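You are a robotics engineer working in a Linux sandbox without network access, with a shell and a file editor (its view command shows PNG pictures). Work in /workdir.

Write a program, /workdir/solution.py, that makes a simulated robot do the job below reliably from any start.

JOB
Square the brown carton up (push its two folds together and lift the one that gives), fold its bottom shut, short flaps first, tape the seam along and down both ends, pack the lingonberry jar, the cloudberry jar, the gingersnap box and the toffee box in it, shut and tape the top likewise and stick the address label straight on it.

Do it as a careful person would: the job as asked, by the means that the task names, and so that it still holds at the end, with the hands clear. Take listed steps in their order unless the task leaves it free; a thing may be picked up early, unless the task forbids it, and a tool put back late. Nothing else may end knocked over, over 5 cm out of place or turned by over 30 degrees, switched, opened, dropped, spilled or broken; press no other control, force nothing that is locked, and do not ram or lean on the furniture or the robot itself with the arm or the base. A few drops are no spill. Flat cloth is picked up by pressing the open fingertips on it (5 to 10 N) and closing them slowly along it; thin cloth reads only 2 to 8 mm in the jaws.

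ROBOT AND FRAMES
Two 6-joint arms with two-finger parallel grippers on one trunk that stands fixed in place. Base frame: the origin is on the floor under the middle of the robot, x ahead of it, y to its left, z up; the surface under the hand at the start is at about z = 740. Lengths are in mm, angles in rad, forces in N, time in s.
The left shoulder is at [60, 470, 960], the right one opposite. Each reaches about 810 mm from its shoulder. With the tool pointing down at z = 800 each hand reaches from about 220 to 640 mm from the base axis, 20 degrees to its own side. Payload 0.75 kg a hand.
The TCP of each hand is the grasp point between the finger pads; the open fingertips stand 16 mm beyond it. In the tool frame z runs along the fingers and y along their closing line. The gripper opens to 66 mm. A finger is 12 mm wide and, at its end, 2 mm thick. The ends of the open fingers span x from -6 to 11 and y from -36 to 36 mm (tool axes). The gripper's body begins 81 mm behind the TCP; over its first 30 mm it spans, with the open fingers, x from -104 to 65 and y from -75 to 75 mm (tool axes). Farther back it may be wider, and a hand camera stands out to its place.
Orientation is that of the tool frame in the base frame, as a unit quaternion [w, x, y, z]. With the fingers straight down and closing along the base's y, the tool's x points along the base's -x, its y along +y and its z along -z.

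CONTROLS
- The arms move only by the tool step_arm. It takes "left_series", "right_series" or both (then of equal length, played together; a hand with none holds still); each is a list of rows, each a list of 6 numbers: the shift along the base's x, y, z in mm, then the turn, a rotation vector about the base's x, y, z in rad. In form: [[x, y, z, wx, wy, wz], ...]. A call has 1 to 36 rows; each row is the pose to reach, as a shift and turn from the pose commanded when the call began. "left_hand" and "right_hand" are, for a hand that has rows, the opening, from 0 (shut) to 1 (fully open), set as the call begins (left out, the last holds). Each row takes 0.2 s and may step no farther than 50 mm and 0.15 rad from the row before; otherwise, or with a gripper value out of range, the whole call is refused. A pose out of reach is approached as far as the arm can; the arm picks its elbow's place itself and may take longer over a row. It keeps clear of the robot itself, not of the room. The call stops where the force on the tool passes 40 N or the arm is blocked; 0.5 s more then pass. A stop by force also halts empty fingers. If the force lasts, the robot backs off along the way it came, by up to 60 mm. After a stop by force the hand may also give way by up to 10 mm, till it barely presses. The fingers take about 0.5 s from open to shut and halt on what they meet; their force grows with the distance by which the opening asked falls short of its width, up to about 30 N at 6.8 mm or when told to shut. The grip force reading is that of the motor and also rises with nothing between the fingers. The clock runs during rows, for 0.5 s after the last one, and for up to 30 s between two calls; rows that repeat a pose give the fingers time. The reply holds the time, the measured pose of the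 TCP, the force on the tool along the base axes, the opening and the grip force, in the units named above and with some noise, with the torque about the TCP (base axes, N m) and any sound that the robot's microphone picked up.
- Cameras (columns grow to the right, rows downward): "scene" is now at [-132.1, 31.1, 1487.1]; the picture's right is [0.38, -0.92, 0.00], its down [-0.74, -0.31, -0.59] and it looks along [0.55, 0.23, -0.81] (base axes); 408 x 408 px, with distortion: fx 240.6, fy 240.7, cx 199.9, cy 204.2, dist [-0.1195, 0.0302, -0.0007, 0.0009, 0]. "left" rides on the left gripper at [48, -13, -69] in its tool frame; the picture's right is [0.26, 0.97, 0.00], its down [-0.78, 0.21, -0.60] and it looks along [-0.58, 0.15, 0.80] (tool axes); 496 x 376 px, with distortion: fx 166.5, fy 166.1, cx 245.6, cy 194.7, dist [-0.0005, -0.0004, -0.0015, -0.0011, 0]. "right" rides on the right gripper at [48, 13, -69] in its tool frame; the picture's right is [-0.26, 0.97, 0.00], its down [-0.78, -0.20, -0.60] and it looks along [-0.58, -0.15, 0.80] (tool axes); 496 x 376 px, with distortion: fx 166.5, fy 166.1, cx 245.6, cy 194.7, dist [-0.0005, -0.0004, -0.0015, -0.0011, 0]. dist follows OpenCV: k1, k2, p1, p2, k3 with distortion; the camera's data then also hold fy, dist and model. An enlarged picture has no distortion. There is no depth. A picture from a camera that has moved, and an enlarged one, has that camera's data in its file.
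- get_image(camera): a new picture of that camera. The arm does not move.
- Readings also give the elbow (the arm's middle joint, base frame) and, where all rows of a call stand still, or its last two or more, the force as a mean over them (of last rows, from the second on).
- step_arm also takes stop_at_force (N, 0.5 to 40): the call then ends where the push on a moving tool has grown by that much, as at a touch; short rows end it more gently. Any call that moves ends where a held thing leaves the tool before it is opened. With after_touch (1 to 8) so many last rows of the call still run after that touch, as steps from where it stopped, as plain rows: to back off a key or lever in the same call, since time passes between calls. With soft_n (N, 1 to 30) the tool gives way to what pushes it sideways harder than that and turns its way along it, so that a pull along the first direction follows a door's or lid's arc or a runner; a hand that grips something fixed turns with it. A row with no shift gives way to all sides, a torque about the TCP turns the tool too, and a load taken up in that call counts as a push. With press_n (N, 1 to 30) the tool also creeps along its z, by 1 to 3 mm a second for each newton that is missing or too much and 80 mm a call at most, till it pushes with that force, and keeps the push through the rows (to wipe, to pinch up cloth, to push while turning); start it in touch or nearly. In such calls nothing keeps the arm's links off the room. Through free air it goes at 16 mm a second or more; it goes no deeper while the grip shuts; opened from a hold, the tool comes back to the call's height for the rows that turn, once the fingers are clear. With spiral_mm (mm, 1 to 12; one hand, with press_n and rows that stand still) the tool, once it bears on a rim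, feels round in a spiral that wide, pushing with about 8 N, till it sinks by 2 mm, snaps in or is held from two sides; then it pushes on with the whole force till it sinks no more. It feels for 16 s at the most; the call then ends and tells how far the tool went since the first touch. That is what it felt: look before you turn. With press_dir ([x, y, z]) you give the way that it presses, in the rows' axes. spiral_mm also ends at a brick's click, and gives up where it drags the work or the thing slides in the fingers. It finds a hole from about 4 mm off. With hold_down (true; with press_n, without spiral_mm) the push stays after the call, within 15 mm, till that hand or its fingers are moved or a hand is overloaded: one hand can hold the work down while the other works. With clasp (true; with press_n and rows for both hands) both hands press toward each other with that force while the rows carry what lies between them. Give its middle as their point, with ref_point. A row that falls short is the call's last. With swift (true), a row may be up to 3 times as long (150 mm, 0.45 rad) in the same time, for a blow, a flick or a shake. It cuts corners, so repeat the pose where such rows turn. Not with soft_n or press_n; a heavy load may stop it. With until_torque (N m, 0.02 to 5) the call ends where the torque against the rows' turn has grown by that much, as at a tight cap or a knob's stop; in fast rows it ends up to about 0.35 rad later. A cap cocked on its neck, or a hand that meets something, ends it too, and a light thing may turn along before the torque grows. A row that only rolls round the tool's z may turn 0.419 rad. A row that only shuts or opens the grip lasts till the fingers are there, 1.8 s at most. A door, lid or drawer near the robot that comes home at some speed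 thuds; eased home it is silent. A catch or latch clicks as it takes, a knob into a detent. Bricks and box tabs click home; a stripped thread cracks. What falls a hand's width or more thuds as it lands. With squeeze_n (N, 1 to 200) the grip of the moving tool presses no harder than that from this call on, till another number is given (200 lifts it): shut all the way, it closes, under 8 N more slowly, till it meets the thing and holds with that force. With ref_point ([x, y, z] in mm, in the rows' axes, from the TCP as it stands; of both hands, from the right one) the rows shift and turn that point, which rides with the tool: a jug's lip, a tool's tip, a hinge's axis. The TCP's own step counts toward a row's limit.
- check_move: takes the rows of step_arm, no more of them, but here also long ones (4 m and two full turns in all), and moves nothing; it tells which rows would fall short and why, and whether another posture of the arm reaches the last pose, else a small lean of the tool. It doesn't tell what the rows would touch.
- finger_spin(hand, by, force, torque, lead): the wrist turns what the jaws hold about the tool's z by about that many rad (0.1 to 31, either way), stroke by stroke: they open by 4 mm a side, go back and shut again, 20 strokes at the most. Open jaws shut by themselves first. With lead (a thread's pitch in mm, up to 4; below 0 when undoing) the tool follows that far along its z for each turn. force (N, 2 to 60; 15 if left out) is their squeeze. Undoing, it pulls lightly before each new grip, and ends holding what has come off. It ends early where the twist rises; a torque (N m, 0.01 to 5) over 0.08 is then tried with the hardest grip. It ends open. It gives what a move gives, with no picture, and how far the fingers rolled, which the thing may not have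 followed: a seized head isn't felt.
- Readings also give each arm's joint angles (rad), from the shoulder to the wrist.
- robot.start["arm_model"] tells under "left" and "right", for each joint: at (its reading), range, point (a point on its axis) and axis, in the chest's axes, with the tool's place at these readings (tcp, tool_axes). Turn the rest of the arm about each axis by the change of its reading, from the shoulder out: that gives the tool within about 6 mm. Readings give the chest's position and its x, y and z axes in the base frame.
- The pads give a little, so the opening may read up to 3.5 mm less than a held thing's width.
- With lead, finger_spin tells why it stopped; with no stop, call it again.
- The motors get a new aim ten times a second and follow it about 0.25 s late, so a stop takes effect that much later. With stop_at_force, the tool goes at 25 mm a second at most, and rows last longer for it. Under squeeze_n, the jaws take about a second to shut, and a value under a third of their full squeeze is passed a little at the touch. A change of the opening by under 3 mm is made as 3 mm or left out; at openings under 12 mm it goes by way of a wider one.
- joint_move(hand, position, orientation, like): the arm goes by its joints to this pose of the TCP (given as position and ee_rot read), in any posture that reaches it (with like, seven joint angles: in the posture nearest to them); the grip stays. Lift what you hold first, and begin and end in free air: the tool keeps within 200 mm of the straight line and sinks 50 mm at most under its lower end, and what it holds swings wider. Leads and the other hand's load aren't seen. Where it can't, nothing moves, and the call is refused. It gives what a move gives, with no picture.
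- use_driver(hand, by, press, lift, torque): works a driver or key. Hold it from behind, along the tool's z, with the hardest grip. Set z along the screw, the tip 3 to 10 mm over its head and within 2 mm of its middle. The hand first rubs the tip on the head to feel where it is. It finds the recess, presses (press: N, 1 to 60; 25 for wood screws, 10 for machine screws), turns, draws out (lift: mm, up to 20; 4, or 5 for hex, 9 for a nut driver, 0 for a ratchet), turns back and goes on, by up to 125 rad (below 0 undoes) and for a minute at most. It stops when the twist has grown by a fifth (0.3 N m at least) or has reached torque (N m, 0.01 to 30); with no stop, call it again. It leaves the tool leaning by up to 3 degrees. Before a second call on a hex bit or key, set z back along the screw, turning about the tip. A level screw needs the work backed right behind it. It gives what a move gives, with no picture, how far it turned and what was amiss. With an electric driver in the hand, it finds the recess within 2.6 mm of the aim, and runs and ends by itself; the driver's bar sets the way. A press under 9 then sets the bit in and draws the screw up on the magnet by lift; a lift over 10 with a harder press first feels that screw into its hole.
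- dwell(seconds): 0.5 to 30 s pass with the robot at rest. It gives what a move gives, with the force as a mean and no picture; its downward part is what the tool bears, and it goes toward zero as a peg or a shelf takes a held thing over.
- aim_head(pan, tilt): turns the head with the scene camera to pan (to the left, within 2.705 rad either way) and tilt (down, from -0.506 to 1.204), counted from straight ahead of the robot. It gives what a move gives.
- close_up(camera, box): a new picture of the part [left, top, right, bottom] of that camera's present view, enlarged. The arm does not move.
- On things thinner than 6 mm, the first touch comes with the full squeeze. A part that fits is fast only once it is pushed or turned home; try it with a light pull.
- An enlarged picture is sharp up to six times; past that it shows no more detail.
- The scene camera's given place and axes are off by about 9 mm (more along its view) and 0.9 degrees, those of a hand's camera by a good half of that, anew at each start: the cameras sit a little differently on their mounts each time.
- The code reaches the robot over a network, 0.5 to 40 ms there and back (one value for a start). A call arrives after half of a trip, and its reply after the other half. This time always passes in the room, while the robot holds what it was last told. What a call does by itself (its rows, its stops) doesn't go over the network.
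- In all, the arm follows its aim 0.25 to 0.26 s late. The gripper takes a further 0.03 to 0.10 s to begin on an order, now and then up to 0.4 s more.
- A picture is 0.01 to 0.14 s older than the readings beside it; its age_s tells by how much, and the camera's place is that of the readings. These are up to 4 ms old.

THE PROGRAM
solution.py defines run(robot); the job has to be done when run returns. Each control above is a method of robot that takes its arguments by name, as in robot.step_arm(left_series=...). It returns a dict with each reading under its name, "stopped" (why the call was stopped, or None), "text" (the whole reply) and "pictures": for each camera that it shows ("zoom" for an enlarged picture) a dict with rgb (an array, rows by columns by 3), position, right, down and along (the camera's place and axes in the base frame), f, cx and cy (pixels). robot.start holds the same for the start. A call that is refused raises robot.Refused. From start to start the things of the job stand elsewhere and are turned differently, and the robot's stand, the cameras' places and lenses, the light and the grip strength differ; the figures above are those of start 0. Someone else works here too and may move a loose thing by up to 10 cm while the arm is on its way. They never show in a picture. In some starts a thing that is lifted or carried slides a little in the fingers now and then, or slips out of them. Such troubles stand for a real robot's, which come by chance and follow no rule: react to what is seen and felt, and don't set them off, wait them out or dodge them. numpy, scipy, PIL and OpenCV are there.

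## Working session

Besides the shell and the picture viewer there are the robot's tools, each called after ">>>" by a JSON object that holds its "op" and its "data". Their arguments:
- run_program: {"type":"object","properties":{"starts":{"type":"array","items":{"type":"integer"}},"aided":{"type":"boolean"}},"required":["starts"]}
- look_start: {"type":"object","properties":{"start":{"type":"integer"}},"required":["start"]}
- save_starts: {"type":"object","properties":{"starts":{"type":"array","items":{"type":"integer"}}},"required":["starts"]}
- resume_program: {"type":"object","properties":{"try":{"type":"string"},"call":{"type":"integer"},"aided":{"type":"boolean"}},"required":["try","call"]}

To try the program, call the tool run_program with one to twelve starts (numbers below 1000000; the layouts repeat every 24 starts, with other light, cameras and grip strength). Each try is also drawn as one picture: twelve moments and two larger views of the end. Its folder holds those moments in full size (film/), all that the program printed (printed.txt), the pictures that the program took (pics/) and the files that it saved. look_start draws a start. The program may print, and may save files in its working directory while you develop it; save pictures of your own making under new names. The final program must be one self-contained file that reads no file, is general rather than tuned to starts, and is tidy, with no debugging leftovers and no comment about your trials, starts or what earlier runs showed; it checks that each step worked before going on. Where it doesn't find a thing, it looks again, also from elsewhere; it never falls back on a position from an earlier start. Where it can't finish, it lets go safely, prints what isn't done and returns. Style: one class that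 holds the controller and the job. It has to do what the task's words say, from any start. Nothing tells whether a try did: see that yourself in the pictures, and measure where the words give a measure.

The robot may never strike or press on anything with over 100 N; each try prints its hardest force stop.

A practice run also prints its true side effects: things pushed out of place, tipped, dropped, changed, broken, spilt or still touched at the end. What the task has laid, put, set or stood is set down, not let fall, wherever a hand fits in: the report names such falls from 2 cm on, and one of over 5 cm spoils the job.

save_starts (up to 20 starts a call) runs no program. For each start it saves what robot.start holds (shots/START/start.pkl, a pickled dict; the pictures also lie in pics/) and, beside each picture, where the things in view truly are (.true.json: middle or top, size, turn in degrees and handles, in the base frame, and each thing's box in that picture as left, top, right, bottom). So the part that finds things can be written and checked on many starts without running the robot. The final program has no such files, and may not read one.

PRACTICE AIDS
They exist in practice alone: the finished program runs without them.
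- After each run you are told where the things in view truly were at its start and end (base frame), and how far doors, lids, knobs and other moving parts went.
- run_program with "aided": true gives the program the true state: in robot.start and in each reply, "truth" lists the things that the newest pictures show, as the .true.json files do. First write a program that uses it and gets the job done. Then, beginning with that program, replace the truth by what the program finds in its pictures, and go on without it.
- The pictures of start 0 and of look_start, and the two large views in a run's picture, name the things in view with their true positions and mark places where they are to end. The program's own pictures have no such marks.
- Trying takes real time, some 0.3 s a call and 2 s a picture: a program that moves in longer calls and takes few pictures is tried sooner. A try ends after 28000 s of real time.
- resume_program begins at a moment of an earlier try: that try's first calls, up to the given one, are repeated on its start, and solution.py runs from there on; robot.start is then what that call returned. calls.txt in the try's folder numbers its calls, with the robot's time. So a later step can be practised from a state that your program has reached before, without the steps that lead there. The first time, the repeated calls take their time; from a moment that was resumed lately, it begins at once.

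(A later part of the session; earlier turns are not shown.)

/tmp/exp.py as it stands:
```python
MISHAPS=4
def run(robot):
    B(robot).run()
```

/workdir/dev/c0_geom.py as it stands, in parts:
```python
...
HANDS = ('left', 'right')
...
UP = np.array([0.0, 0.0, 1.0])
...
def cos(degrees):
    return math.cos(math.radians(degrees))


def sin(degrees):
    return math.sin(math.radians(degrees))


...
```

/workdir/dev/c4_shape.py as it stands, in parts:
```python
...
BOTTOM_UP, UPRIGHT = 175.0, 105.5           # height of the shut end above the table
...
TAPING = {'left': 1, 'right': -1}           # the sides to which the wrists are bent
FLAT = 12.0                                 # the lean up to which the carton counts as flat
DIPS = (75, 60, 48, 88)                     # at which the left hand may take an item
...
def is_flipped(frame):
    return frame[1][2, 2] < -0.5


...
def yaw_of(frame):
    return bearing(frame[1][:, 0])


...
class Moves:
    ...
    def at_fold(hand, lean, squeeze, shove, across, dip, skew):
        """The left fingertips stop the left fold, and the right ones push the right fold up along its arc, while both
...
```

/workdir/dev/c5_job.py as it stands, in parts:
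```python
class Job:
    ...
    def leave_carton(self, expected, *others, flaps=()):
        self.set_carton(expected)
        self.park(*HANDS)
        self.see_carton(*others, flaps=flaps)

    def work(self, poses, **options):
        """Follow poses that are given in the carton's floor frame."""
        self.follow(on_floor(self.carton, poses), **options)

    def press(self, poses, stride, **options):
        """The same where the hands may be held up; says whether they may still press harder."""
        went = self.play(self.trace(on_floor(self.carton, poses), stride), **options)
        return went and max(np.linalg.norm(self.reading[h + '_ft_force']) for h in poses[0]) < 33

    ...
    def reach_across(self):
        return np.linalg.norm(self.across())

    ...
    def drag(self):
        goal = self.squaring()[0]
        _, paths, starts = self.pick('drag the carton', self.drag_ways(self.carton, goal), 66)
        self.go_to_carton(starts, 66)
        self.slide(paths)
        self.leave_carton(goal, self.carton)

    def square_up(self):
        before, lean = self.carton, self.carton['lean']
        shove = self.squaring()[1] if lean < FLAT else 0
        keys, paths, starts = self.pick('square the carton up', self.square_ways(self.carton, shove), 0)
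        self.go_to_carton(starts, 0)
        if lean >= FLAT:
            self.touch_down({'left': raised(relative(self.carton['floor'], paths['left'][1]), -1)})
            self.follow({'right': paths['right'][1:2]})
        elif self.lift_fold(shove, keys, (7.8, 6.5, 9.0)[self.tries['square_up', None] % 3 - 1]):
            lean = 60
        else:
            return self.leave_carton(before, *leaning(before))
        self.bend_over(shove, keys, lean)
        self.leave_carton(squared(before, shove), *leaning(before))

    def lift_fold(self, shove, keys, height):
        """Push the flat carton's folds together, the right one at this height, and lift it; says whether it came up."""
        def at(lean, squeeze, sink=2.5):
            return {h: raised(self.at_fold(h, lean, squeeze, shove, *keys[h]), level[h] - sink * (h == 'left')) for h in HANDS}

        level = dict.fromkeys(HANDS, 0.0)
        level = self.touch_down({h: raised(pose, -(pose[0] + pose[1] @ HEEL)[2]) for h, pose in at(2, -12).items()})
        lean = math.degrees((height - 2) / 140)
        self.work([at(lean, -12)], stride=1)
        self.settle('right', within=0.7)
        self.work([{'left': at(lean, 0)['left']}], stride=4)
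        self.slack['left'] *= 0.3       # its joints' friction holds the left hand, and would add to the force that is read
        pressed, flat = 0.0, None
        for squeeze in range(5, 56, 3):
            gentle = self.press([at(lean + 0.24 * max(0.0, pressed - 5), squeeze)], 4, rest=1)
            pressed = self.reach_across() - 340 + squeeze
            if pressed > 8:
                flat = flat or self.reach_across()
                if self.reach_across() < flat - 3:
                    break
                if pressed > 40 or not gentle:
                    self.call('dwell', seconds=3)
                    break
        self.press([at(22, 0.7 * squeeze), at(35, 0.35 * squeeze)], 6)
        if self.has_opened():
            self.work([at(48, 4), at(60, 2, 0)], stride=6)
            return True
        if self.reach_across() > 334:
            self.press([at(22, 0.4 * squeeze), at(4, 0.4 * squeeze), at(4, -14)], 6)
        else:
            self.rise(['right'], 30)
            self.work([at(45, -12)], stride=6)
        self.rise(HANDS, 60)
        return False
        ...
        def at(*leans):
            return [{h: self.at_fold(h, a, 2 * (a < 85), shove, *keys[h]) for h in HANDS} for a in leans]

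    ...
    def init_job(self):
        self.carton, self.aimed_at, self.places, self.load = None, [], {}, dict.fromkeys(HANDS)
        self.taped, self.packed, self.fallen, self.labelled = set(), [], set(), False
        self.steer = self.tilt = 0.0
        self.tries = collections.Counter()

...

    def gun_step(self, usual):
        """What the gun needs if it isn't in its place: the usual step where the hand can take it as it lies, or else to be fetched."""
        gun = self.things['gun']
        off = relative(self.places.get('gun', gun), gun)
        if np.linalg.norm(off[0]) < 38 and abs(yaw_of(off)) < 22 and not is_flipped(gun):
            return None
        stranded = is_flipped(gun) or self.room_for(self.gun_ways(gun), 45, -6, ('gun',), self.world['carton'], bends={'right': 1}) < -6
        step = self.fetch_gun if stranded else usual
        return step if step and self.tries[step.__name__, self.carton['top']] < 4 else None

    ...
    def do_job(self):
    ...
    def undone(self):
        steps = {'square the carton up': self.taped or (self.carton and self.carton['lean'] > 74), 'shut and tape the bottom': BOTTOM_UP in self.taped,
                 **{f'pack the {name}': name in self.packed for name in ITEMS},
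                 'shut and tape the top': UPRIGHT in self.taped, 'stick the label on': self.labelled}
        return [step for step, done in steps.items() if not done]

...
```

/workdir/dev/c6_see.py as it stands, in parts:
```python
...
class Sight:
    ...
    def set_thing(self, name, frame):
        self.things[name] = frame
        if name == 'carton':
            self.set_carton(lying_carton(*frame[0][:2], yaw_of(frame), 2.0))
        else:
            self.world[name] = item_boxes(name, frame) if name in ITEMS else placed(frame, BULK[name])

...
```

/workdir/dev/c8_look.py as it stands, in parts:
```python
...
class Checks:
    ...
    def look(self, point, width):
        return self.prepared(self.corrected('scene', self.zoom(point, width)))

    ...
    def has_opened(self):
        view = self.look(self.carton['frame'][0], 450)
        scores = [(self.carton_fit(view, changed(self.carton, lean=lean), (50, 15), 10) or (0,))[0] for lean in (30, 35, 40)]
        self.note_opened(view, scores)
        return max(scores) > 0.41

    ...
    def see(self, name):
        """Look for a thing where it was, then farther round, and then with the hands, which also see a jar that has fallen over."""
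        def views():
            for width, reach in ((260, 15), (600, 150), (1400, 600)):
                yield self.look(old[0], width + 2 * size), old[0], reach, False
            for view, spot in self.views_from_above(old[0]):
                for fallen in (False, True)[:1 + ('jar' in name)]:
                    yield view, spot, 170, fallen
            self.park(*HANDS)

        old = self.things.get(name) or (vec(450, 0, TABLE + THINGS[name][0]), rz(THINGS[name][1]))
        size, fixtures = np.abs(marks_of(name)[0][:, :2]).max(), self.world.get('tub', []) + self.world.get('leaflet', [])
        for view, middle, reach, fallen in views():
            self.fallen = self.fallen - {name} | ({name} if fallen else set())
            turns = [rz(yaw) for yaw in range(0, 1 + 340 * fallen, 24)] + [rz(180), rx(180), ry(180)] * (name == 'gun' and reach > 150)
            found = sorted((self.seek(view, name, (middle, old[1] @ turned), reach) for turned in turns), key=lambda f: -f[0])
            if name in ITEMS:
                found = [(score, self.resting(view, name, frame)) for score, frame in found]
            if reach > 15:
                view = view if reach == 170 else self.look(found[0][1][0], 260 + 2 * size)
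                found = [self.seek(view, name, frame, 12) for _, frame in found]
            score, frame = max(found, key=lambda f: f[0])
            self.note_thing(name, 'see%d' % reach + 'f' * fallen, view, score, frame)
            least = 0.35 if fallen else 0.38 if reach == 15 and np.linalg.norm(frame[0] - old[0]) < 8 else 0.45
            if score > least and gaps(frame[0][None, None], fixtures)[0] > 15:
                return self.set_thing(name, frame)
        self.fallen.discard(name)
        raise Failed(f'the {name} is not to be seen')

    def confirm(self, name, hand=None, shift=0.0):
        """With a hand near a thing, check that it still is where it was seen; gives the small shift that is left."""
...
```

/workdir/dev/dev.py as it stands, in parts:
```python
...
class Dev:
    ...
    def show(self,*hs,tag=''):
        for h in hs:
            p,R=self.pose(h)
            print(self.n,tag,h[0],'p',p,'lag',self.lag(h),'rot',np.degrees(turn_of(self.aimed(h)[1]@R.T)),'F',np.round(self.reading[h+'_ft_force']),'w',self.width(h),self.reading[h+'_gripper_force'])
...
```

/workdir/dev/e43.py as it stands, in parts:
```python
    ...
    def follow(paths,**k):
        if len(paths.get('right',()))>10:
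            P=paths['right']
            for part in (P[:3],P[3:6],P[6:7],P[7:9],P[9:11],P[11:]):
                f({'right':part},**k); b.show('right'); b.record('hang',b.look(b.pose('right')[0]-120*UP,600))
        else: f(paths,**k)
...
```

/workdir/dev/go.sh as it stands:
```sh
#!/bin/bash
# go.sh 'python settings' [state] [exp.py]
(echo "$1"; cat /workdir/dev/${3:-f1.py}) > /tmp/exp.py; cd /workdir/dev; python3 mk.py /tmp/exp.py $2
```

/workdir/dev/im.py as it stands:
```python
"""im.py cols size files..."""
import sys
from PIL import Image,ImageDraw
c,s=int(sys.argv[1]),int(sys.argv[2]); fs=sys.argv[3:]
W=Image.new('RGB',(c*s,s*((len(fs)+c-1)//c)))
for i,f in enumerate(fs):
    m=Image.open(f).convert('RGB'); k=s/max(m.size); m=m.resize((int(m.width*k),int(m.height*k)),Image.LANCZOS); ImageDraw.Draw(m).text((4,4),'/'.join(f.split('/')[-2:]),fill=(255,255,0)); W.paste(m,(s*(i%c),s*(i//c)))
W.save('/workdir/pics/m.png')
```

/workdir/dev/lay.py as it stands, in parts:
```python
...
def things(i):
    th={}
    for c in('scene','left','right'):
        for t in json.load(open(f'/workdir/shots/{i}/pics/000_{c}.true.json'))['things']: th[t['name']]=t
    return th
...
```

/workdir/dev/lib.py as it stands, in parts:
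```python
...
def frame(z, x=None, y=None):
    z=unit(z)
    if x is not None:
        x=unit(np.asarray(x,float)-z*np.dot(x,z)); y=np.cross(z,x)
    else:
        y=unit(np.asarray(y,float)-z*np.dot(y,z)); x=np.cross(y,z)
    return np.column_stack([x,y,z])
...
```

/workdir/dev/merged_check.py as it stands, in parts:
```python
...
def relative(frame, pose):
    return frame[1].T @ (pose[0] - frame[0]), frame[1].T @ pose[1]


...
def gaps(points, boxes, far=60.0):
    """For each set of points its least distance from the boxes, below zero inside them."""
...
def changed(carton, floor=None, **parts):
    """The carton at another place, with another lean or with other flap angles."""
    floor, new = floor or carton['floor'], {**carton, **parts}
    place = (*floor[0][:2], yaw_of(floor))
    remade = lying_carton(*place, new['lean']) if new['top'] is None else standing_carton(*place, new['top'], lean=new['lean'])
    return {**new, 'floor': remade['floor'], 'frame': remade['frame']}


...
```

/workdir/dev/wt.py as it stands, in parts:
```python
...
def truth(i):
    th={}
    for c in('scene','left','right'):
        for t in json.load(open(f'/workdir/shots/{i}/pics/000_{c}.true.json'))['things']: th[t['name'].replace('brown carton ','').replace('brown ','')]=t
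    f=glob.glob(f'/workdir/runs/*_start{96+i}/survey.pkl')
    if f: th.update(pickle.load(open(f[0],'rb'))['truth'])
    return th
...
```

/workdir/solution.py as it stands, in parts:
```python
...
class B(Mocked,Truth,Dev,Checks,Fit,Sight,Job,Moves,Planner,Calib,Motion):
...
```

```bash
cd /workdir/dev; ./e.sh <<'EOF'
sub('c4_shape.py', "FLAT = 12.0 ", "FLAT = 24.0 ")
sub('c5_job.py', """        self.leave_carton(goal, self.carton)

    def square_up""", """        self.leave_carton(changed(goal, lean=self.carton['lean']), goal, self.carton)

    def square_up""")
sub('c5_job.py', """            self.follow({'right': paths['right'][1:2]})
        elif""", """            self.follow({'right': paths['right'][1:2]})
            self.work([{h: self.at_fold(h, lean, 7, shove, *keys[h]) for h in HANDS}], stride=4)
        elif""")
sub('c5_job.py', """        lean = math.degrees((height - 2) / 140)
""", """        lean = math.degrees((height - 2) / 140) + max(0.0, self.carton['lean'] - 3)
""")
sub('c5_job.py', """            pressed = self.reach_across() - 340 + squeeze
""", """            pressed = self.reach_across() - math.hypot(200 + 140 * cos(lean), 140 * sin(lean)) + squeeze
""")
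sub('c5_job.py', """        self.press([at(22, 0.7 * squeeze), at(35, 0.35 * squeeze)], 6)
        if self.has_opened():
""", """        self.press([at(max(22, lean + 6), 0.7 * squeeze), at(35, 0.35 * squeeze)], 6)
        for part in (0.6, 0.85):        # stiff creases push the left hand back, and the right one has to follow
            if self.reach_across() > 333:
                self.press([at(35, part * squeeze)], 4, rest=1)
        if self.has_opened():
""")
sub('c5_job.py', '''        """Push the flat carton's folds together, the right one at this height, and lift it; says whether it came up."""''',
 '''        """Push the folds together, the right one at this height if the carton is quite flat, and lift it; says whether it came up."""''')
sub('c5_job.py', """                 'shut and tape the top': UPRIGHT in self.taped, 'stick the label on': self.labelled}
""", """                 'shut and tape the top': UPRIGHT in self.taped, 'stick the label on': self.labelled, 'put the tape gun back': self.gun_is_home()}
""")
sub('c5_job.py', '''    def gun_step(self, usual):
        """What the gun needs if it isn't in its place: the usual step where the hand can take it as it lies, or else to be fetched."""
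        gun = self.things['gun']
        off = relative(self.places.get('gun', gun), gun)
        if np.linalg.norm(off[0]) < 38 and abs(yaw_of(off)) < 22 and not is_flipped(gun):
            return None
''', '''    def gun_is_near(self, shift, turn):
        """Whether the gun was last seen within this much of the place where it was first taken up."""
        gun = self.things['gun']
        off = relative(self.places.get('gun', gun), gun)
        return np.linalg.norm(off[0]) < shift and abs(yaw_of(off)) < turn and not is_flipped(gun)

    def gun_step(self, usual):
        """What the gun needs if it isn't in its place: the usual step where the hand can take it as it lies, or else to be fetched."""
        if self.gun_is_near(38, 22):
            return None
        gun = self.things['gun']
''')
sub('c5_job.py', "'put the tape gun back': self.gun_is_home()}", "\n                 'put the tape gun back': 'gun' not in self.places or ('gun' not in self.lost and self.gun_is_near(50, 30))}")
sub('c5_job.py', "self.labelled, \n", "self.labelled,\n")
sub('c5_job.py', """        self.taped, self.packed, self.fallen, self.labelled = set(), [], set(), False
""", """        self.taped, self.packed, self.fallen, self.lost, self.labelled = set(), [], set(), set(), False
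""")
sub('c8_look.py', """            if score > least and gaps(frame[0][None, None], fixtures)[0] > 15:
                return self.set_thing(name, frame)
        self.fallen.discard(name)
""", """            if score > least and gaps(frame[0][None, None], fixtures)[0] > 15:
                self.lost.discard(name)
                return self.set_thing(name, frame)
        self.fallen.discard(name)
        self.lost.add(name)
""")
EOF
cat > e44.py <<'EOF'
def run(robot):
    B(robot).run()
EOF
cat e43.py; cat mk.py | head -40; grep -c REFUSED ../runs/134_start275/log.txt; grep -n "UNTIL" dev.py | cut -c1-200
```

```text
def run(robot):
    b=B(robot)
    b.fallen=getattr(b,'fallen',set())
    f=b.follow
    def follow(paths,**k):
        if len(paths.get('right',()))>10:
            P=paths['right']
            for part in (P[:3],P[3:6],P[6:7],P[7:9],P[9:11],P[11:]):
                f({'right':part},**k); b.show('right'); b.record('hang',b.look(b.pose('right')[0]-120*UP,600))
        else: f(paths,**k)
    b.follow=follow
    b.see('gun'); b.do_job()
#!/usr/bin/env python3
"""mk.py exp.py [state.pkl]: builds ../solution.py for an experiment"""
import sys,glob,base64,zlib,re,py_compile
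src=''.join(open(f).read() for f in sorted(glob.glob('/workdir/dev/c[0-9]*.py')))
classes=[c for c in re.findall(r'^class (\w+):',src,re.M)]
src+='\n'+open('/workdir/dev/dev.py').read()
src+='\nclass B(Mocked,Truth,Dev,%s):\n    def __init__(self,robot):\n        self.truth={}; self.fresh=set(); self.robot=robot; self.init_motion(robot); self.init_job()\n        if STATE:\n            st=pickle.load(open(STATE,"rb")); st.pop("heard",0); st["push"]={}; self.__dict__.update(st)\n            if "aim" not in st: [(self.restart(h),self.resync(h)) for h in HANDS]\n        self.take_truth(robot.start)\n'%','.join(classes[::-1])
src+='import base64,zlib\nSTATE=%r\n'%(__import__('os').path.abspath(sys.argv[2]) if len(sys.argv)>2 else None)
src+=open(sys.argv[1]).read()+'\nrun=quiet(run)\n'
open('/workdir/solution.py','w').write(src); py_compile.compile('/workdir/solution.py',doraise=True)
0
135:        if (f.__name__,s.carton['top'])==UNTIL or f.__name__==UNTIL: raise KeyError('until')
155:UNTIL=None; MISHAPS=2; SWIVEL=False; CLASP=False
```

```bash
cd /workdir/dev; cat > e44.py <<'EOF'
def run(robot):
    b=B(robot)
    b.tries['square_up',None]=TRIED
    b.do_job()
EOF
./go.sh 'MISHAPS=3; UNTIL="stand_up"; TRIED=0' ../runs/134_start275/at078.pkl e44.py
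```

```text
(no output)
```

>>> {"op": "resume_program", "data": {"try": "134_start275", "call": 78, "aided": true}}

```text
start 275: the program ran to its end; ended at 213 s after 44 calls; force stops 0; side effects: none; picture: runs/135_start275/film.png
truly, at the start (base frame, mm): brown carton middle [335.0, -137.0, 742.0], turned -113.0 degrees; lingonberry jar middle [312.0, 190.0, 781.0], turned -89.0 degrees; brown carton inside top [294.0, -120.0, 813.0], turned -113.0 degrees; cloudberry jar middle [314.0, 80.0, 781.0], turned -89.0 degrees; gingersnap box middle [225.0, 189.0, 768.0], turned -89.0 degrees; toffee box middle [227.0, 79.0, 765.0], turned -89.0 degrees; address label middle [427.0, 140.0, 815.0], turned -93.0 degrees; label feeder middle [452.0, 138.0, 777.0], turned -93.0 degrees; preserve board middle [271.0, 134.0, 744.0], turned -89.0 degrees; brown carton left bottom flap middle [271.0, -77.0, 748.0], turned to 0.0 degrees (shut 90.0, open 0.0); brown carton front bottom flap middle [255.0, -103.0, 742.0], turned to 0.0 degrees (shut 90.0, open 0.0); brown carton left wall middle [346.0, -109.0, 748.0], turned to 2.0 degrees (shut 90.0, open 0.0); brown carton left top flap middle [422.0, -141.0, 748.0], turned to 0.0 degrees (shut 90.0, open 0.0); brown carton back bottom flap middle [201.0, -232.0, 751.0], turned to 0.0 degrees (shut 90.0, open 0.0); brown carton front top flap middle [414.0, -171.0, 742.0], turned to 0.0 degrees (shut 90.0, open 0.0); brown carton back wall middle [280.0, -266.0, 751.0], turned to 178.0 degrees (shut 90.0, open 0.0)
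truly, at the end (base frame, mm): brown carton middle [383.0, -175.0, 742.0], turned -111.0 degrees; lingonberry jar middle [312.0, 190.0, 781.0], turned -89.0 degrees; brown carton inside top [341.0, -159.0, 813.0], turned -111.0 degrees; cloudberry jar middle [314.0, 80.0, 781.0], turned -89.0 degrees; gingersnap box middle [225.0, 189.0, 768.0], turned -89.0 degrees; toffee box middle [227.0, 79.0, 765.0], turned -89.0 degrees; address label middle [427.0, 140.0, 815.0], turned -93.0 degrees; blue tape gun middle [374.0, -538.0, 769.0], turned 11.0 degrees; brown carton right top flap middle [421.0, -303.0, 813.0], turned to -0.0 degrees (shut 90.0, open 0.0); brown carton right wall middle [344.0, -273.0, 814.0], turned to 87.0 degrees (shut 90.0, open 0.0); brown carton right bottom flap middle [268.0, -243.0, 813.0], turned to 0.0 degrees (shut 90.0, open 0.0); brown carton back top flap middle [461.0, -213.0, 885.0], turned to 0.0 degrees (shut 90.0, open 0.0); brown carton back wall middle [380.0, -182.0, 885.0], turned to 93.0 degrees (shut 90.0, open 0.0); brown carton back bottom flap middle [300.0, -150.0, 885.0], turned to 0.0 degrees (shut 90.0, open 0.0); yellow t-shirt middle [557.0, -669.0, 781.0], its own corners (two of the hem, then the upper outer ends) [[561.0, -733.0, 745.0], [561.0, -680.0, 745.0], [660.0, -649.0, 745.0], [481.0, -726.0, 745.0]], the middle of its top edge [568.0, -604.0, 746.0], 18% lying open
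truly, parts that move: brown carton left bottom flap turns from 90 (shut) to 0 (open) degrees: 0 at the start, 0 to 0 on the way, 0 at the end; brown carton front bottom flap turns from 90 (shut) to 0 (open) degrees: 0 at the start, 0 to 0.1 on the way, 0.1 at the end; brown carton left wall turns from 90 (shut) to 0 (open) degrees: 2 at the start, 2 to 135.1 on the way, 87 at the end; brown carton left top flap turns from 90 (shut) to 0 (open) degrees: 0 at the start, 0 to 0 on the way, 0 at the end; brown carton back bottom flap turns from 90 (shut) to 0 (open) degrees: 0 at the start, 0 to 0 on the way, 0 at the end; brown carton front top flap turns from 90 (shut) to 0 (open) degrees: 0 at the start, -0.2 to 0.3 on the way, 0.2 at the end; brown carton back wall turns from 90 (shut) to 0 (open) degrees: 178 at the start, 45 to 178 on the way, 93 at the end; brown carton back top flap turns from 90 (shut) to 0 (open) degrees: 0 at the start, 0 to 0 on the way, 0 at the end
EXC KeyError('until') [('run', 3061), ('run', 3081), ('do_job', 2265), ('next_step', 3032)]
```

```bash
cd /workdir/dev; cut -c1-150 ../runs/135_start275/log.txt | tail; ./go.sh 'MISHAPS=3; UNTIL="stand_up"; TRIED=1' ../runs/134_start275/at117.pkl e44.py
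```

```text
== 78 square_up 144s cpu 0
110   opened [0.39, 0.59, 0.28]  err [22. -8.] 4 tilt 0 lean 33 [0. 0. 0. 0.]
122 213s carton 450 0.61 [ 384. -173.] -111 lean 87 [-5. -2.  4.  0.] | err [-1.  3.] -0 tilt 0 lean 87 [0. 0. 0. 0.]
== 122 stand_up 213s cpu 1
EXC KeyError('until') [('run', 3061), ('run', 3081), ('do_job', 2265), ('next_step', 3032)]
```

>>> {"op": "resume_program", "data": {"try": "134_start275", "call": 117, "aided": true}}

```text
start 275: the program ran to its end; ended at 616 s after 265 calls; force stops 4, the hardest at 40 N; side effects: none; picture: runs/136_start275/film.png
truly, at the start (base frame, mm): brown carton middle [335.0, -137.0, 742.0], turned -113.0 degrees; lingonberry jar middle [312.0, 190.0, 781.0], turned -89.0 degrees; brown carton inside top [294.0, -120.0, 813.0], turned -113.0 degrees; cloudberry jar middle [314.0, 80.0, 781.0], turned -89.0 degrees; gingersnap box middle [225.0, 189.0, 768.0], turned -89.0 degrees; toffee box middle [227.0, 79.0, 765.0], turned -89.0 degrees; address label middle [427.0, 140.0, 815.0], turned -93.0 degrees; label feeder middle [452.0, 138.0, 777.0], turned -93.0 degrees; preserve board middle [271.0, 134.0, 744.0], turned -89.0 degrees; brown carton left bottom flap middle [271.0, -77.0, 748.0], turned to 0.0 degrees (shut 90.0, open 0.0); brown carton front bottom flap middle [255.0, -103.0, 742.0], turned to 0.0 degrees (shut 90.0, open 0.0); brown carton left wall middle [346.0, -109.0, 748.0], turned to 2.0 degrees (shut 90.0, open 0.0); brown carton left top flap middle [422.0, -141.0, 748.0], turned to 0.0 degrees (shut 90.0, open 0.0); brown carton back bottom flap middle [201.0, -232.0, 751.0], turned to 0.0 degrees (shut 90.0, open 0.0); brown carton front top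 flap middle [414.0, -171.0, 742.0], turned to 0.0 degrees (shut 90.0, open 0.0); brown carton back wall middle [280.0, -266.0, 751.0], turned to 178.0 degrees (shut 90.0, open 0.0)
truly, at the end (base frame, mm): brown carton middle [432.0, -122.0, 742.0], turned -103.0 degrees; lingonberry jar middle [312.0, 190.0, 781.0], turned -89.0 degrees; brown carton inside top [388.0, -112.0, 813.0], turned -103.0 degrees; cloudberry jar middle [314.0, 80.0, 781.0], turned -89.0 degrees; gingersnap box middle [225.0, 189.0, 768.0], turned -89.0 degrees; toffee box middle [227.0, 79.0, 765.0], turned -89.0 degrees; address label middle [428.0, 143.0, 815.0], turned -91.0 degrees; blue tape gun middle [374.0, -538.0, 769.0], turned 11.0 degrees; brown carton right wall middle [394.0, -286.0, 761.0], turned to 15.5 degrees (shut 90.0, open 0.0); brown carton right bottom flap middle [314.0, -267.0, 760.0], turned to -0.1 degrees (shut 90.0, open 0.0); brown carton back wall middle [401.0, -254.0, 783.0], turned to 164.5 degrees (shut 90.0, open 0.0); brown carton back bottom flap middle [317.0, -234.0, 783.0], turned to 0.1 degrees (shut 90.0, open 0.0); yellow t-shirt middle [557.0, -669.0, 781.0], its own corners (two of the hem, then the upper outer ends) [[561.0, -733.0, 745.0], [561.0, -680.0, 745.0], [660.0, -649.0, 745.0], [481.0, -726.0, 745.0]], the middle of its top edge [568.0, -604.0, 746.0], 18% lying open; brown carton right top flap middle [474.0, -305.0, 760.0], turned to -0.1 degrees (shut 90.0, open 0.0); brown carton back top flap middle [485.0, -273.0, 783.0], turned to 0.1 degrees (shut 90.0, open 0.0)
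truly, parts that move: brown carton left bottom flap turns from 90 (shut) to 0 (open) degrees: 0 at the start, -0.1 to 0.5 on the way, -0 at the end; brown carton front bottom flap turns from 90 (shut) to 0 (open) degrees: 0 at the start, 0 to 1.3 on the way, 0.3 at the end; brown carton left wall turns from 90 (shut) to 0 (open) degrees: 2 at the start, 2 to 61.4 on the way, 30.6 at the end; brown carton left top flap turns from 90 (shut) to 0 (open) degrees: 0 at the start, 0 to 0 on the way, 0 at the end; brown carton back bottom flap turns from 90 (shut) to 0 (open) degrees: 0 at the start, 0 to 0.1 on the way, 0.1 at the end; brown carton front top flap turns from 90 (shut) to 0 (open) degrees: 0 at the start, 0 to 0.2 on the way, 0.1 at the end; brown carton back wall turns from 90 (shut) to 0 (open) degrees: 178 at the start, 118.6 to 178 on the way, 164.5 at the end; brown carton right top flap turns from 90 (shut) to 0 (open) degrees: -0 at the start, -0.1 to 0.5 on the way, -0.1 at the end
END
```

```bash
cd /workdir/dev; cut -c1-150 ../runs/136_start275/log.txt | tail; ./go.sh 'MISHAPS=3; UNTIL="stand_up"; TRIED=0' ../runs/134_start275/at218.pkl e44.py
```

```text
  >> 314 the left wrist leant on something, up to 20 N
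321 517s carton 450 0.63 [ 411. -113.] -106 lean 19 [-7. -2.  4.  3.] | err [-1.  2.] 0 tilt 0 lean 19 [0. 0. 0. 0.]
== 321 drag 517s cpu 7
334 538s carton 450 0.60 [ 401. -148.] -112 lean 5 [-6.  1.  4.  3.] | err [-1.  2.] 0 tilt 0 lean 4 [0. 0. 0. 0.]
== 334 square_up 538s cpu 7
   pick square the carton up 9 {'left': (0, 62, 20), 'right': (0, 55, 0)}
370   opened [0.29, 0.51, 0.46]  err [14. -4.] 2 tilt 0 lean 37 [0. 0. 0. 0.]
382 616s carton 450 0.62 [ 432. -119.] -103 lean 16 [-7. -1.  4.  3.] | err [-1.  2.] 0 tilt 0 lean 16 [0. 0. 0. 0.]
== 382 square_up 616s cpu 9
END
```

>>> {"op": "resume_program", "data": {"try": "134_start275", "call": 218, "aided": true}}

```text
start 275: the program ran to its end; ended at 536 s after 114 calls; force stops 3, the hardest at 44 N; side effects: none; picture: runs/137_start275/film.png
truly, at the start (base frame, mm): brown carton middle [335.0, -137.0, 742.0], turned -113.0 degrees; lingonberry jar middle [312.0, 190.0, 781.0], turned -89.0 degrees; brown carton inside top [294.0, -120.0, 813.0], turned -113.0 degrees; cloudberry jar middle [314.0, 80.0, 781.0], turned -89.0 degrees; gingersnap box middle [225.0, 189.0, 768.0], turned -89.0 degrees; toffee box middle [227.0, 79.0, 765.0], turned -89.0 degrees; address label middle [427.0, 140.0, 815.0], turned -93.0 degrees; label feeder middle [452.0, 138.0, 777.0], turned -93.0 degrees; preserve board middle [271.0, 134.0, 744.0], turned -89.0 degrees; brown carton left bottom flap middle [271.0, -77.0, 748.0], turned to 0.0 degrees (shut 90.0, open 0.0); brown carton front bottom flap middle [255.0, -103.0, 742.0], turned to 0.0 degrees (shut 90.0, open 0.0); brown carton left wall middle [346.0, -109.0, 748.0], turned to 2.0 degrees (shut 90.0, open 0.0); brown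 carton left top flap middle [422.0, -141.0, 748.0], turned to 0.0 degrees (shut 90.0, open 0.0); brown carton back bottom flap middle [201.0, -232.0, 751.0], turned to 0.0 degrees (shut 90.0, open 0.0); brown carton front top flap middle [414.0, -171.0, 742.0], turned to 0.0 degrees (shut 90.0, open 0.0); brown carton back wall middle [280.0, -266.0, 751.0], turned to 178.0 degrees (shut 90.0, open 0.0)
truly, at the end (base frame, mm): brown carton middle [389.0, -172.0, 742.0], turned -107.0 degrees; lingonberry jar middle [311.0, 197.0, 781.0], turned -88.0 degrees; cloudberry jar middle [316.0, 87.0, 781.0], turned -88.0 degrees; gingersnap box middle [225.0, 194.0, 768.0], turned -88.0 degrees; toffee box middle [229.0, 84.0, 765.0], turned -88.0 degrees; address label middle [426.0, 145.0, 815.0], turned -90.0 degrees; blue tape gun middle [374.0, -538.0, 769.0], turned 11.0 degrees; brown carton right wall middle [358.0, -272.0, 814.0], turned to 86.9 degrees (shut 90.0, open 0.0); brown carton right top flap middle [437.0, -297.0, 813.0], turned to 0.1 degrees (shut 90.0, open 0.0); brown carton right bottom flap middle [279.0, -248.0, 813.0], turned to 0.0 degrees (shut 90.0, open 0.0); brown carton back wall middle [387.0, -179.0, 885.0], turned to 93.1 degrees (shut 90.0, open 0.0); brown carton back top flap middle [469.0, -204.0, 885.0], turned to 0.0 degrees (shut 90.0, open 0.0); brown carton back bottom flap middle [304.0, -153.0, 885.0], turned to 0.0 degrees (shut 90.0, open 0.0); yellow t-shirt middle [557.0, -669.0, 781.0], its own corners (two of the hem, then the upper outer ends) [[561.0, -733.0, 745.0], [561.0, -680.0, 745.0], [660.0, -649.0, 745.0], [481.0, -726.0, 745.0]], the middle of its top edge [568.0, -604.0, 746.0], 18% lying open
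truly, parts that move: brown carton left bottom flap turns from 90 (shut) to 0 (open) degrees: 0 at the start, 0 to 0.7 on the way, -0 at the end; brown carton front bottom flap turns from 90 (shut) to 0 (open) degrees: 0 at the start, 0 to 1.2 on the way, 0.4 at the end; brown carton left wall turns from 90 (shut) to 0 (open) degrees: 2 at the start, 2 to 135.1 on the way, 92.1 at the end; brown carton left top flap turns from 90 (shut) to 0 (open) degrees: 0 at the start, 0 to 0 on the way, 0 at the end; brown carton back bottom flap turns from 90 (shut) to 0 (open) degrees: 0 at the start, 0 to 0 on the way, 0 at the end; brown carton front top flap turns from 90 (shut) to 0 (open) degrees: 0 at the start, 0 to 0.2 on the way, 0.2 at the end; brown carton back wall turns from 90 (shut) to 0 (open) degrees: 178 at the start, 45 to 178 on the way, 93.1 at the end; brown carton right top flap turns from 90 (shut) to 0 (open) degrees: -0 at the start, -0 to 0.2 on the way, 0.1 at the end
EXC KeyError('until') [('run', 3061), ('run', 3081), ('do_job', 2265), ('next_step', 3032)]
```

```bash
cd /workdir/dev; cut -c1-150 ../runs/137_start275/log.txt | tail -20
```

```text
== 218 drag 350s cpu 0
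232 372s carton 450 0.61 [ 404. -149.] -113 lean 5 [-7.  0.  5.  3.] | err [-1.  2.] 0 tilt 0 lean 4 [0. 0. 0. 0.]
== 232 square_up 372s cpu 1
   pick square the carton up 8 {'left': (0, 62, 38), 'right': (0, 55, 0)}
265   opened [0.28, 0.48, 0.46]  err [11.  0.] 1 tilt 0 lean 37 [0. 0. 0. 0.]
  >> 267 the left wrist leant on something, up to 15 N
STOP 268 stopped in row 5 (left hand): the force on the tool passed its limit at 40 N (the readings
  >> 268 the left wrist leant on something, up to 21 N
  >> 269 the left wrist leant on something, up to 9 N
275 443s carton 450 0.65 [ 428. -103.] -108 lean 19 [-6. -2.  4.  2.] | err [-2.  2.] 1 tilt 0 lean 18 [0. 0. 0. 0.]
== 275 drag 443s cpu 3
288 462s carton 450 0.52 [ 394. -144.] -106 lean 8 [ 4.  1. -0. -1.] | err [-3. -5.] 1 tilt 0 lean 4 [0. 0. 0. 0.]
== 288 square_up 462s cpu 3
   pick square the carton up 7 {'left': (25, 62, 20), 'right': (25, 55, 20)}
320   opened [0.37, 0.52, 0.37]  err [14. -8.] 2 tilt 0 lean 34 [0. 0. 0. 0.]
332 536s carton 450 0.58 [ 390. -169.] -107 lean 87 [-5.  0.  4.  0.] | err [-1.  3.] 0 tilt 0 lean 87 [0. 0. 0. 0.]
== 332 stand_up 536s cpu 4
EXC KeyError('until') [('run', 3061), ('run', 3081), ('do_job', 2265), ('next_step', 3032)]
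```

```bash
cd /workdir/dev; cat > e45.py <<'EOF'
def run(robot):
    b=B(robot)
    b.tries['square_up',None]=1
    def bend(shove,keys,lean):
        for a in (60,70,80,95,110):
            b.work([{h: b.at_fold(h, a, 2 * (a < 85), shove, *keys[h]) for h in HANDS}],stride=6)
            v=b.look(b.carton['frame'][0]+60*UP,520); print(a,b.truth['left wall' if 'left wall' in b.fresh else 'right wall']['now'],b.truth['carton']['centre']); b.show('left','right')
        raise KeyError('x')
    b.bend_over=bend
    b.square_up()
EOF
./go.sh 'MISHAPS=3' ../runs/137_start275/at232.pkl e45.py; head -3 ../runs/137_start275/calls.txt; tail -1 ../runs/137_start275/calls.txt; grep -c REFUSED ../runs/137_start275/log.txt
```

```text
1 3.2 s step_arm
2 4.3 s aim_head
3 4.3 s get_image
332 535.8 s close_up
0
```

>>> {"op": "resume_program", "data": {"try": "137_start275", "call": 232, "aided": true}}

```text
start 275: the program ran to its end; ended at 425 s after 43 calls; force stops 0; side effects: parcel right is still touched; parcel left is still touched; parcel back is still touched; picture: runs/138_start275/film.png
truly, at the start (base frame, mm): brown carton middle [335.0, -137.0, 742.0], turned -113.0 degrees; lingonberry jar middle [312.0, 190.0, 781.0], turned -89.0 degrees; brown carton inside top [294.0, -120.0, 813.0], turned -113.0 degrees; cloudberry jar middle [314.0, 80.0, 781.0], turned -89.0 degrees; gingersnap box middle [225.0, 189.0, 768.0], turned -89.0 degrees; toffee box middle [227.0, 79.0, 765.0], turned -89.0 degrees; address label middle [427.0, 140.0, 815.0], turned -93.0 degrees; label feeder middle [452.0, 138.0, 777.0], turned -93.0 degrees; preserve board middle [271.0, 134.0, 744.0], turned -89.0 degrees; brown carton left bottom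 flap middle [271.0, -77.0, 748.0], turned to 0.0 degrees (shut 90.0, open 0.0); brown carton front bottom flap middle [255.0, -103.0, 742.0], turned to 0.0 degrees (shut 90.0, open 0.0); brown carton left wall middle [346.0, -109.0, 748.0], turned to 2.0 degrees (shut 90.0, open 0.0); brown carton left top flap middle [422.0, -141.0, 748.0], turned to 0.0 degrees (shut 90.0, open 0.0); brown carton back bottom flap middle [201.0, -232.0, 751.0], turned to 0.0 degrees (shut 90.0, open 0.0); brown carton front top flap middle [414.0, -171.0, 742.0], turned to 0.0 degrees (shut 90.0, open 0.0); brown carton back wall middle [280.0, -266.0, 751.0], turned to 178.0 degrees (shut 90.0, open 0.0)
truly, at the end (base frame, mm): brown carton middle [406.0, -121.0, 811.0], turned -118.0 degrees; lingonberry jar middle [311.0, 197.0, 781.0], turned -88.0 degrees; brown carton inside top [380.0, -59.0, 863.0], turned -118.0 degrees; cloudberry jar middle [316.0, 87.0, 781.0], turned -88.0 degrees; gingersnap box middle [225.0, 194.0, 768.0], turned -88.0 degrees; toffee box middle [229.0, 84.0, 765.0], turned -88.0 degrees; address label middle [427.0, 140.0, 815.0], turned -93.0 degrees; brown carton right wall middle [357.0, -204.0, 943.0], turned to 36.5 degrees (shut 90.0, open 0.0); brown carton left wall middle [432.0, -63.0, 818.0], turned to 36.5 degrees (shut 90.0, open 0.0); brown carton right top flap middle [431.0, -238.0, 949.0], turned to 0.2 degrees (shut 90.0, open 0.0); brown carton back wall middle [382.0, -146.0, 949.0], turned to 143.5 degrees (shut 90.0, open 0.0); brown carton left bottom flap middle [357.0, -29.0, 812.0], turned to 0.0 degrees (shut 90.0, open 0.0); brown carton left top flap middle [506.0, -97.0, 825.0], turned to 0.0 degrees (shut 90.0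, open 0.0); brown carton back top flap middle [461.0, -182.0, 956.0], turned to 0.0 degrees (shut 90.0, open 0.0); brown carton right bottom flap middle [282.0, -170.0, 936.0], turned to 0.1 degrees (shut 90.0, open 0.0); brown carton front top flap middle [484.0, -156.0, 818.0], turned to 0.2 degrees (shut 90.0, open 0.0)
truly, parts that move: brown carton left bottom flap turns from 90 (shut) to 0 (open) degrees: 0 at the start, 0 to 0.7 on the way, 0 at the end; brown carton front bottom flap turns from 90 (shut) to 0 (open) degrees: 0 at the start, 0 to 0.3 on the way, 0.3 at the end; brown carton left wall turns from 90 (shut) to 0 (open) degrees: 2 at the start, 2 to 69.7 on the way, 36.5 at the end; brown carton left top flap turns from 90 (shut) to 0 (open) degrees: 0 at the start, 0 to 0 on the way, 0 at the end; brown carton back bottom flap turns from 90 (shut) to 0 (open) degrees: 0 at the start, 0 to 0 on the way, 0 at the end; brown carton front top flap turns from 90 (shut) to 0 (open) degrees: 0 at the start, 0 to 0.2 on the way, 0.2 at the end; brown carton back wall turns from 90 (shut) to 0 (open) degrees: 178 at the start, 110.3 to 178 on the way, 143.5 at the end; brown carton right wall turns from 90 (shut) to 0 (open) degrees: 19.5 at the start, 2 to 69.7 on the way, 36.5 at the end
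EXC KeyError('x') [('run', 3061), ('run', 3087), ('square_up', 1645), ('bend', 3085)]
```

```bash
cd /workdir/dev; cut -c1-150 ../runs/138_start275/log.txt | tail -22; python3 im.py 3 500 $(ls ../runs/138_start275/pics/*zoom.png | sort -V | tail -6)
```

```text
   pick square the carton up 8 {'left': (0, 62, 38), 'right': (0, 55, 0)}
264   opened [0.28, 0.45, 0.48]  err [11. -1.] 1 tilt 0 lean 38 [0. 0. 0. 0.]
60 60.4 [402.8, -146.3, 746.0]
267  l p [447.7 -41.5 759.4] lag [-7.3 -3.9 -0.7] rot [ 0.7  0.7 -0.8] F [0. 1. 0.] w 0.0 25.8
267  r p [ 336.7 -312.5  877. ] lag [-0.7  0.  -0.9] rot [ 0.2  0.2 -0.1] F [-2. -3. -7.] w 0.0 25.8
70 69.7 [401.8, -147.3, 748.0]
269  l p [446.8 -41.4 758.5] lag [-6.4 -2.8 -0.1] rot [ 0.3  0.8 -0.4] F [11. -8. -7.] w 0.0 25.1
269  r p [ 346.5 -293.1  885. ] lag [-2.   1.1  1.4] rot [0.2 0.1 0.2] F [-10.  -6.   2.] w 0.0 25.7
80 50.5 [399.8, -141.3, 780.0]
271  l p [445.4 -41.6 759.2] lag [-5.1 -1.4 -1. ] rot [ 0.2  1.1 -0.2] F [ 8. -8. -9.] w 0.0 25.9
271  r p [ 355.1 -269.8  891. ] lag [-1.5 -0.5  1.7] rot [ 0.1 -0.   0.1] F [-9. -6.  0.] w 0.0 25.7
95 42.4 [397.8, -132.3, 799.0]
273  l p [442.  -40.9 759. ] lag [-1.8 -2.1  6. ] rot [ 0.1  0.3 -0.4] F [  7.  -9. -13.] w 0.0 25.9
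273  r p [ 368.2 -236.   895.3] lag [-0.2  0.3  0.8] rot [ 0.3 -0.   0. ] F [-9. -6.  1.] w 0.0 25.9
110 36.5 [403.8, -118.3, 811.0]
275  l p [445.9 -33.3 759.8] lag [-4.9 -7.   9.5] rot [-0.6  0.4 -0.8] F [ 10.  -8. -12.] w 0.0 26.2
275  r p [ 382.8 -208.   891. ] lag [-2.5  1.6 -2.2] rot [0.2 0.2 0.4] F [-10. -10.   5.] w 0.0 25.8
EXC KeyError('x') [('run', 3061), ('run', 3087), ('square_up', 1645), ('bend', 3085)]
```

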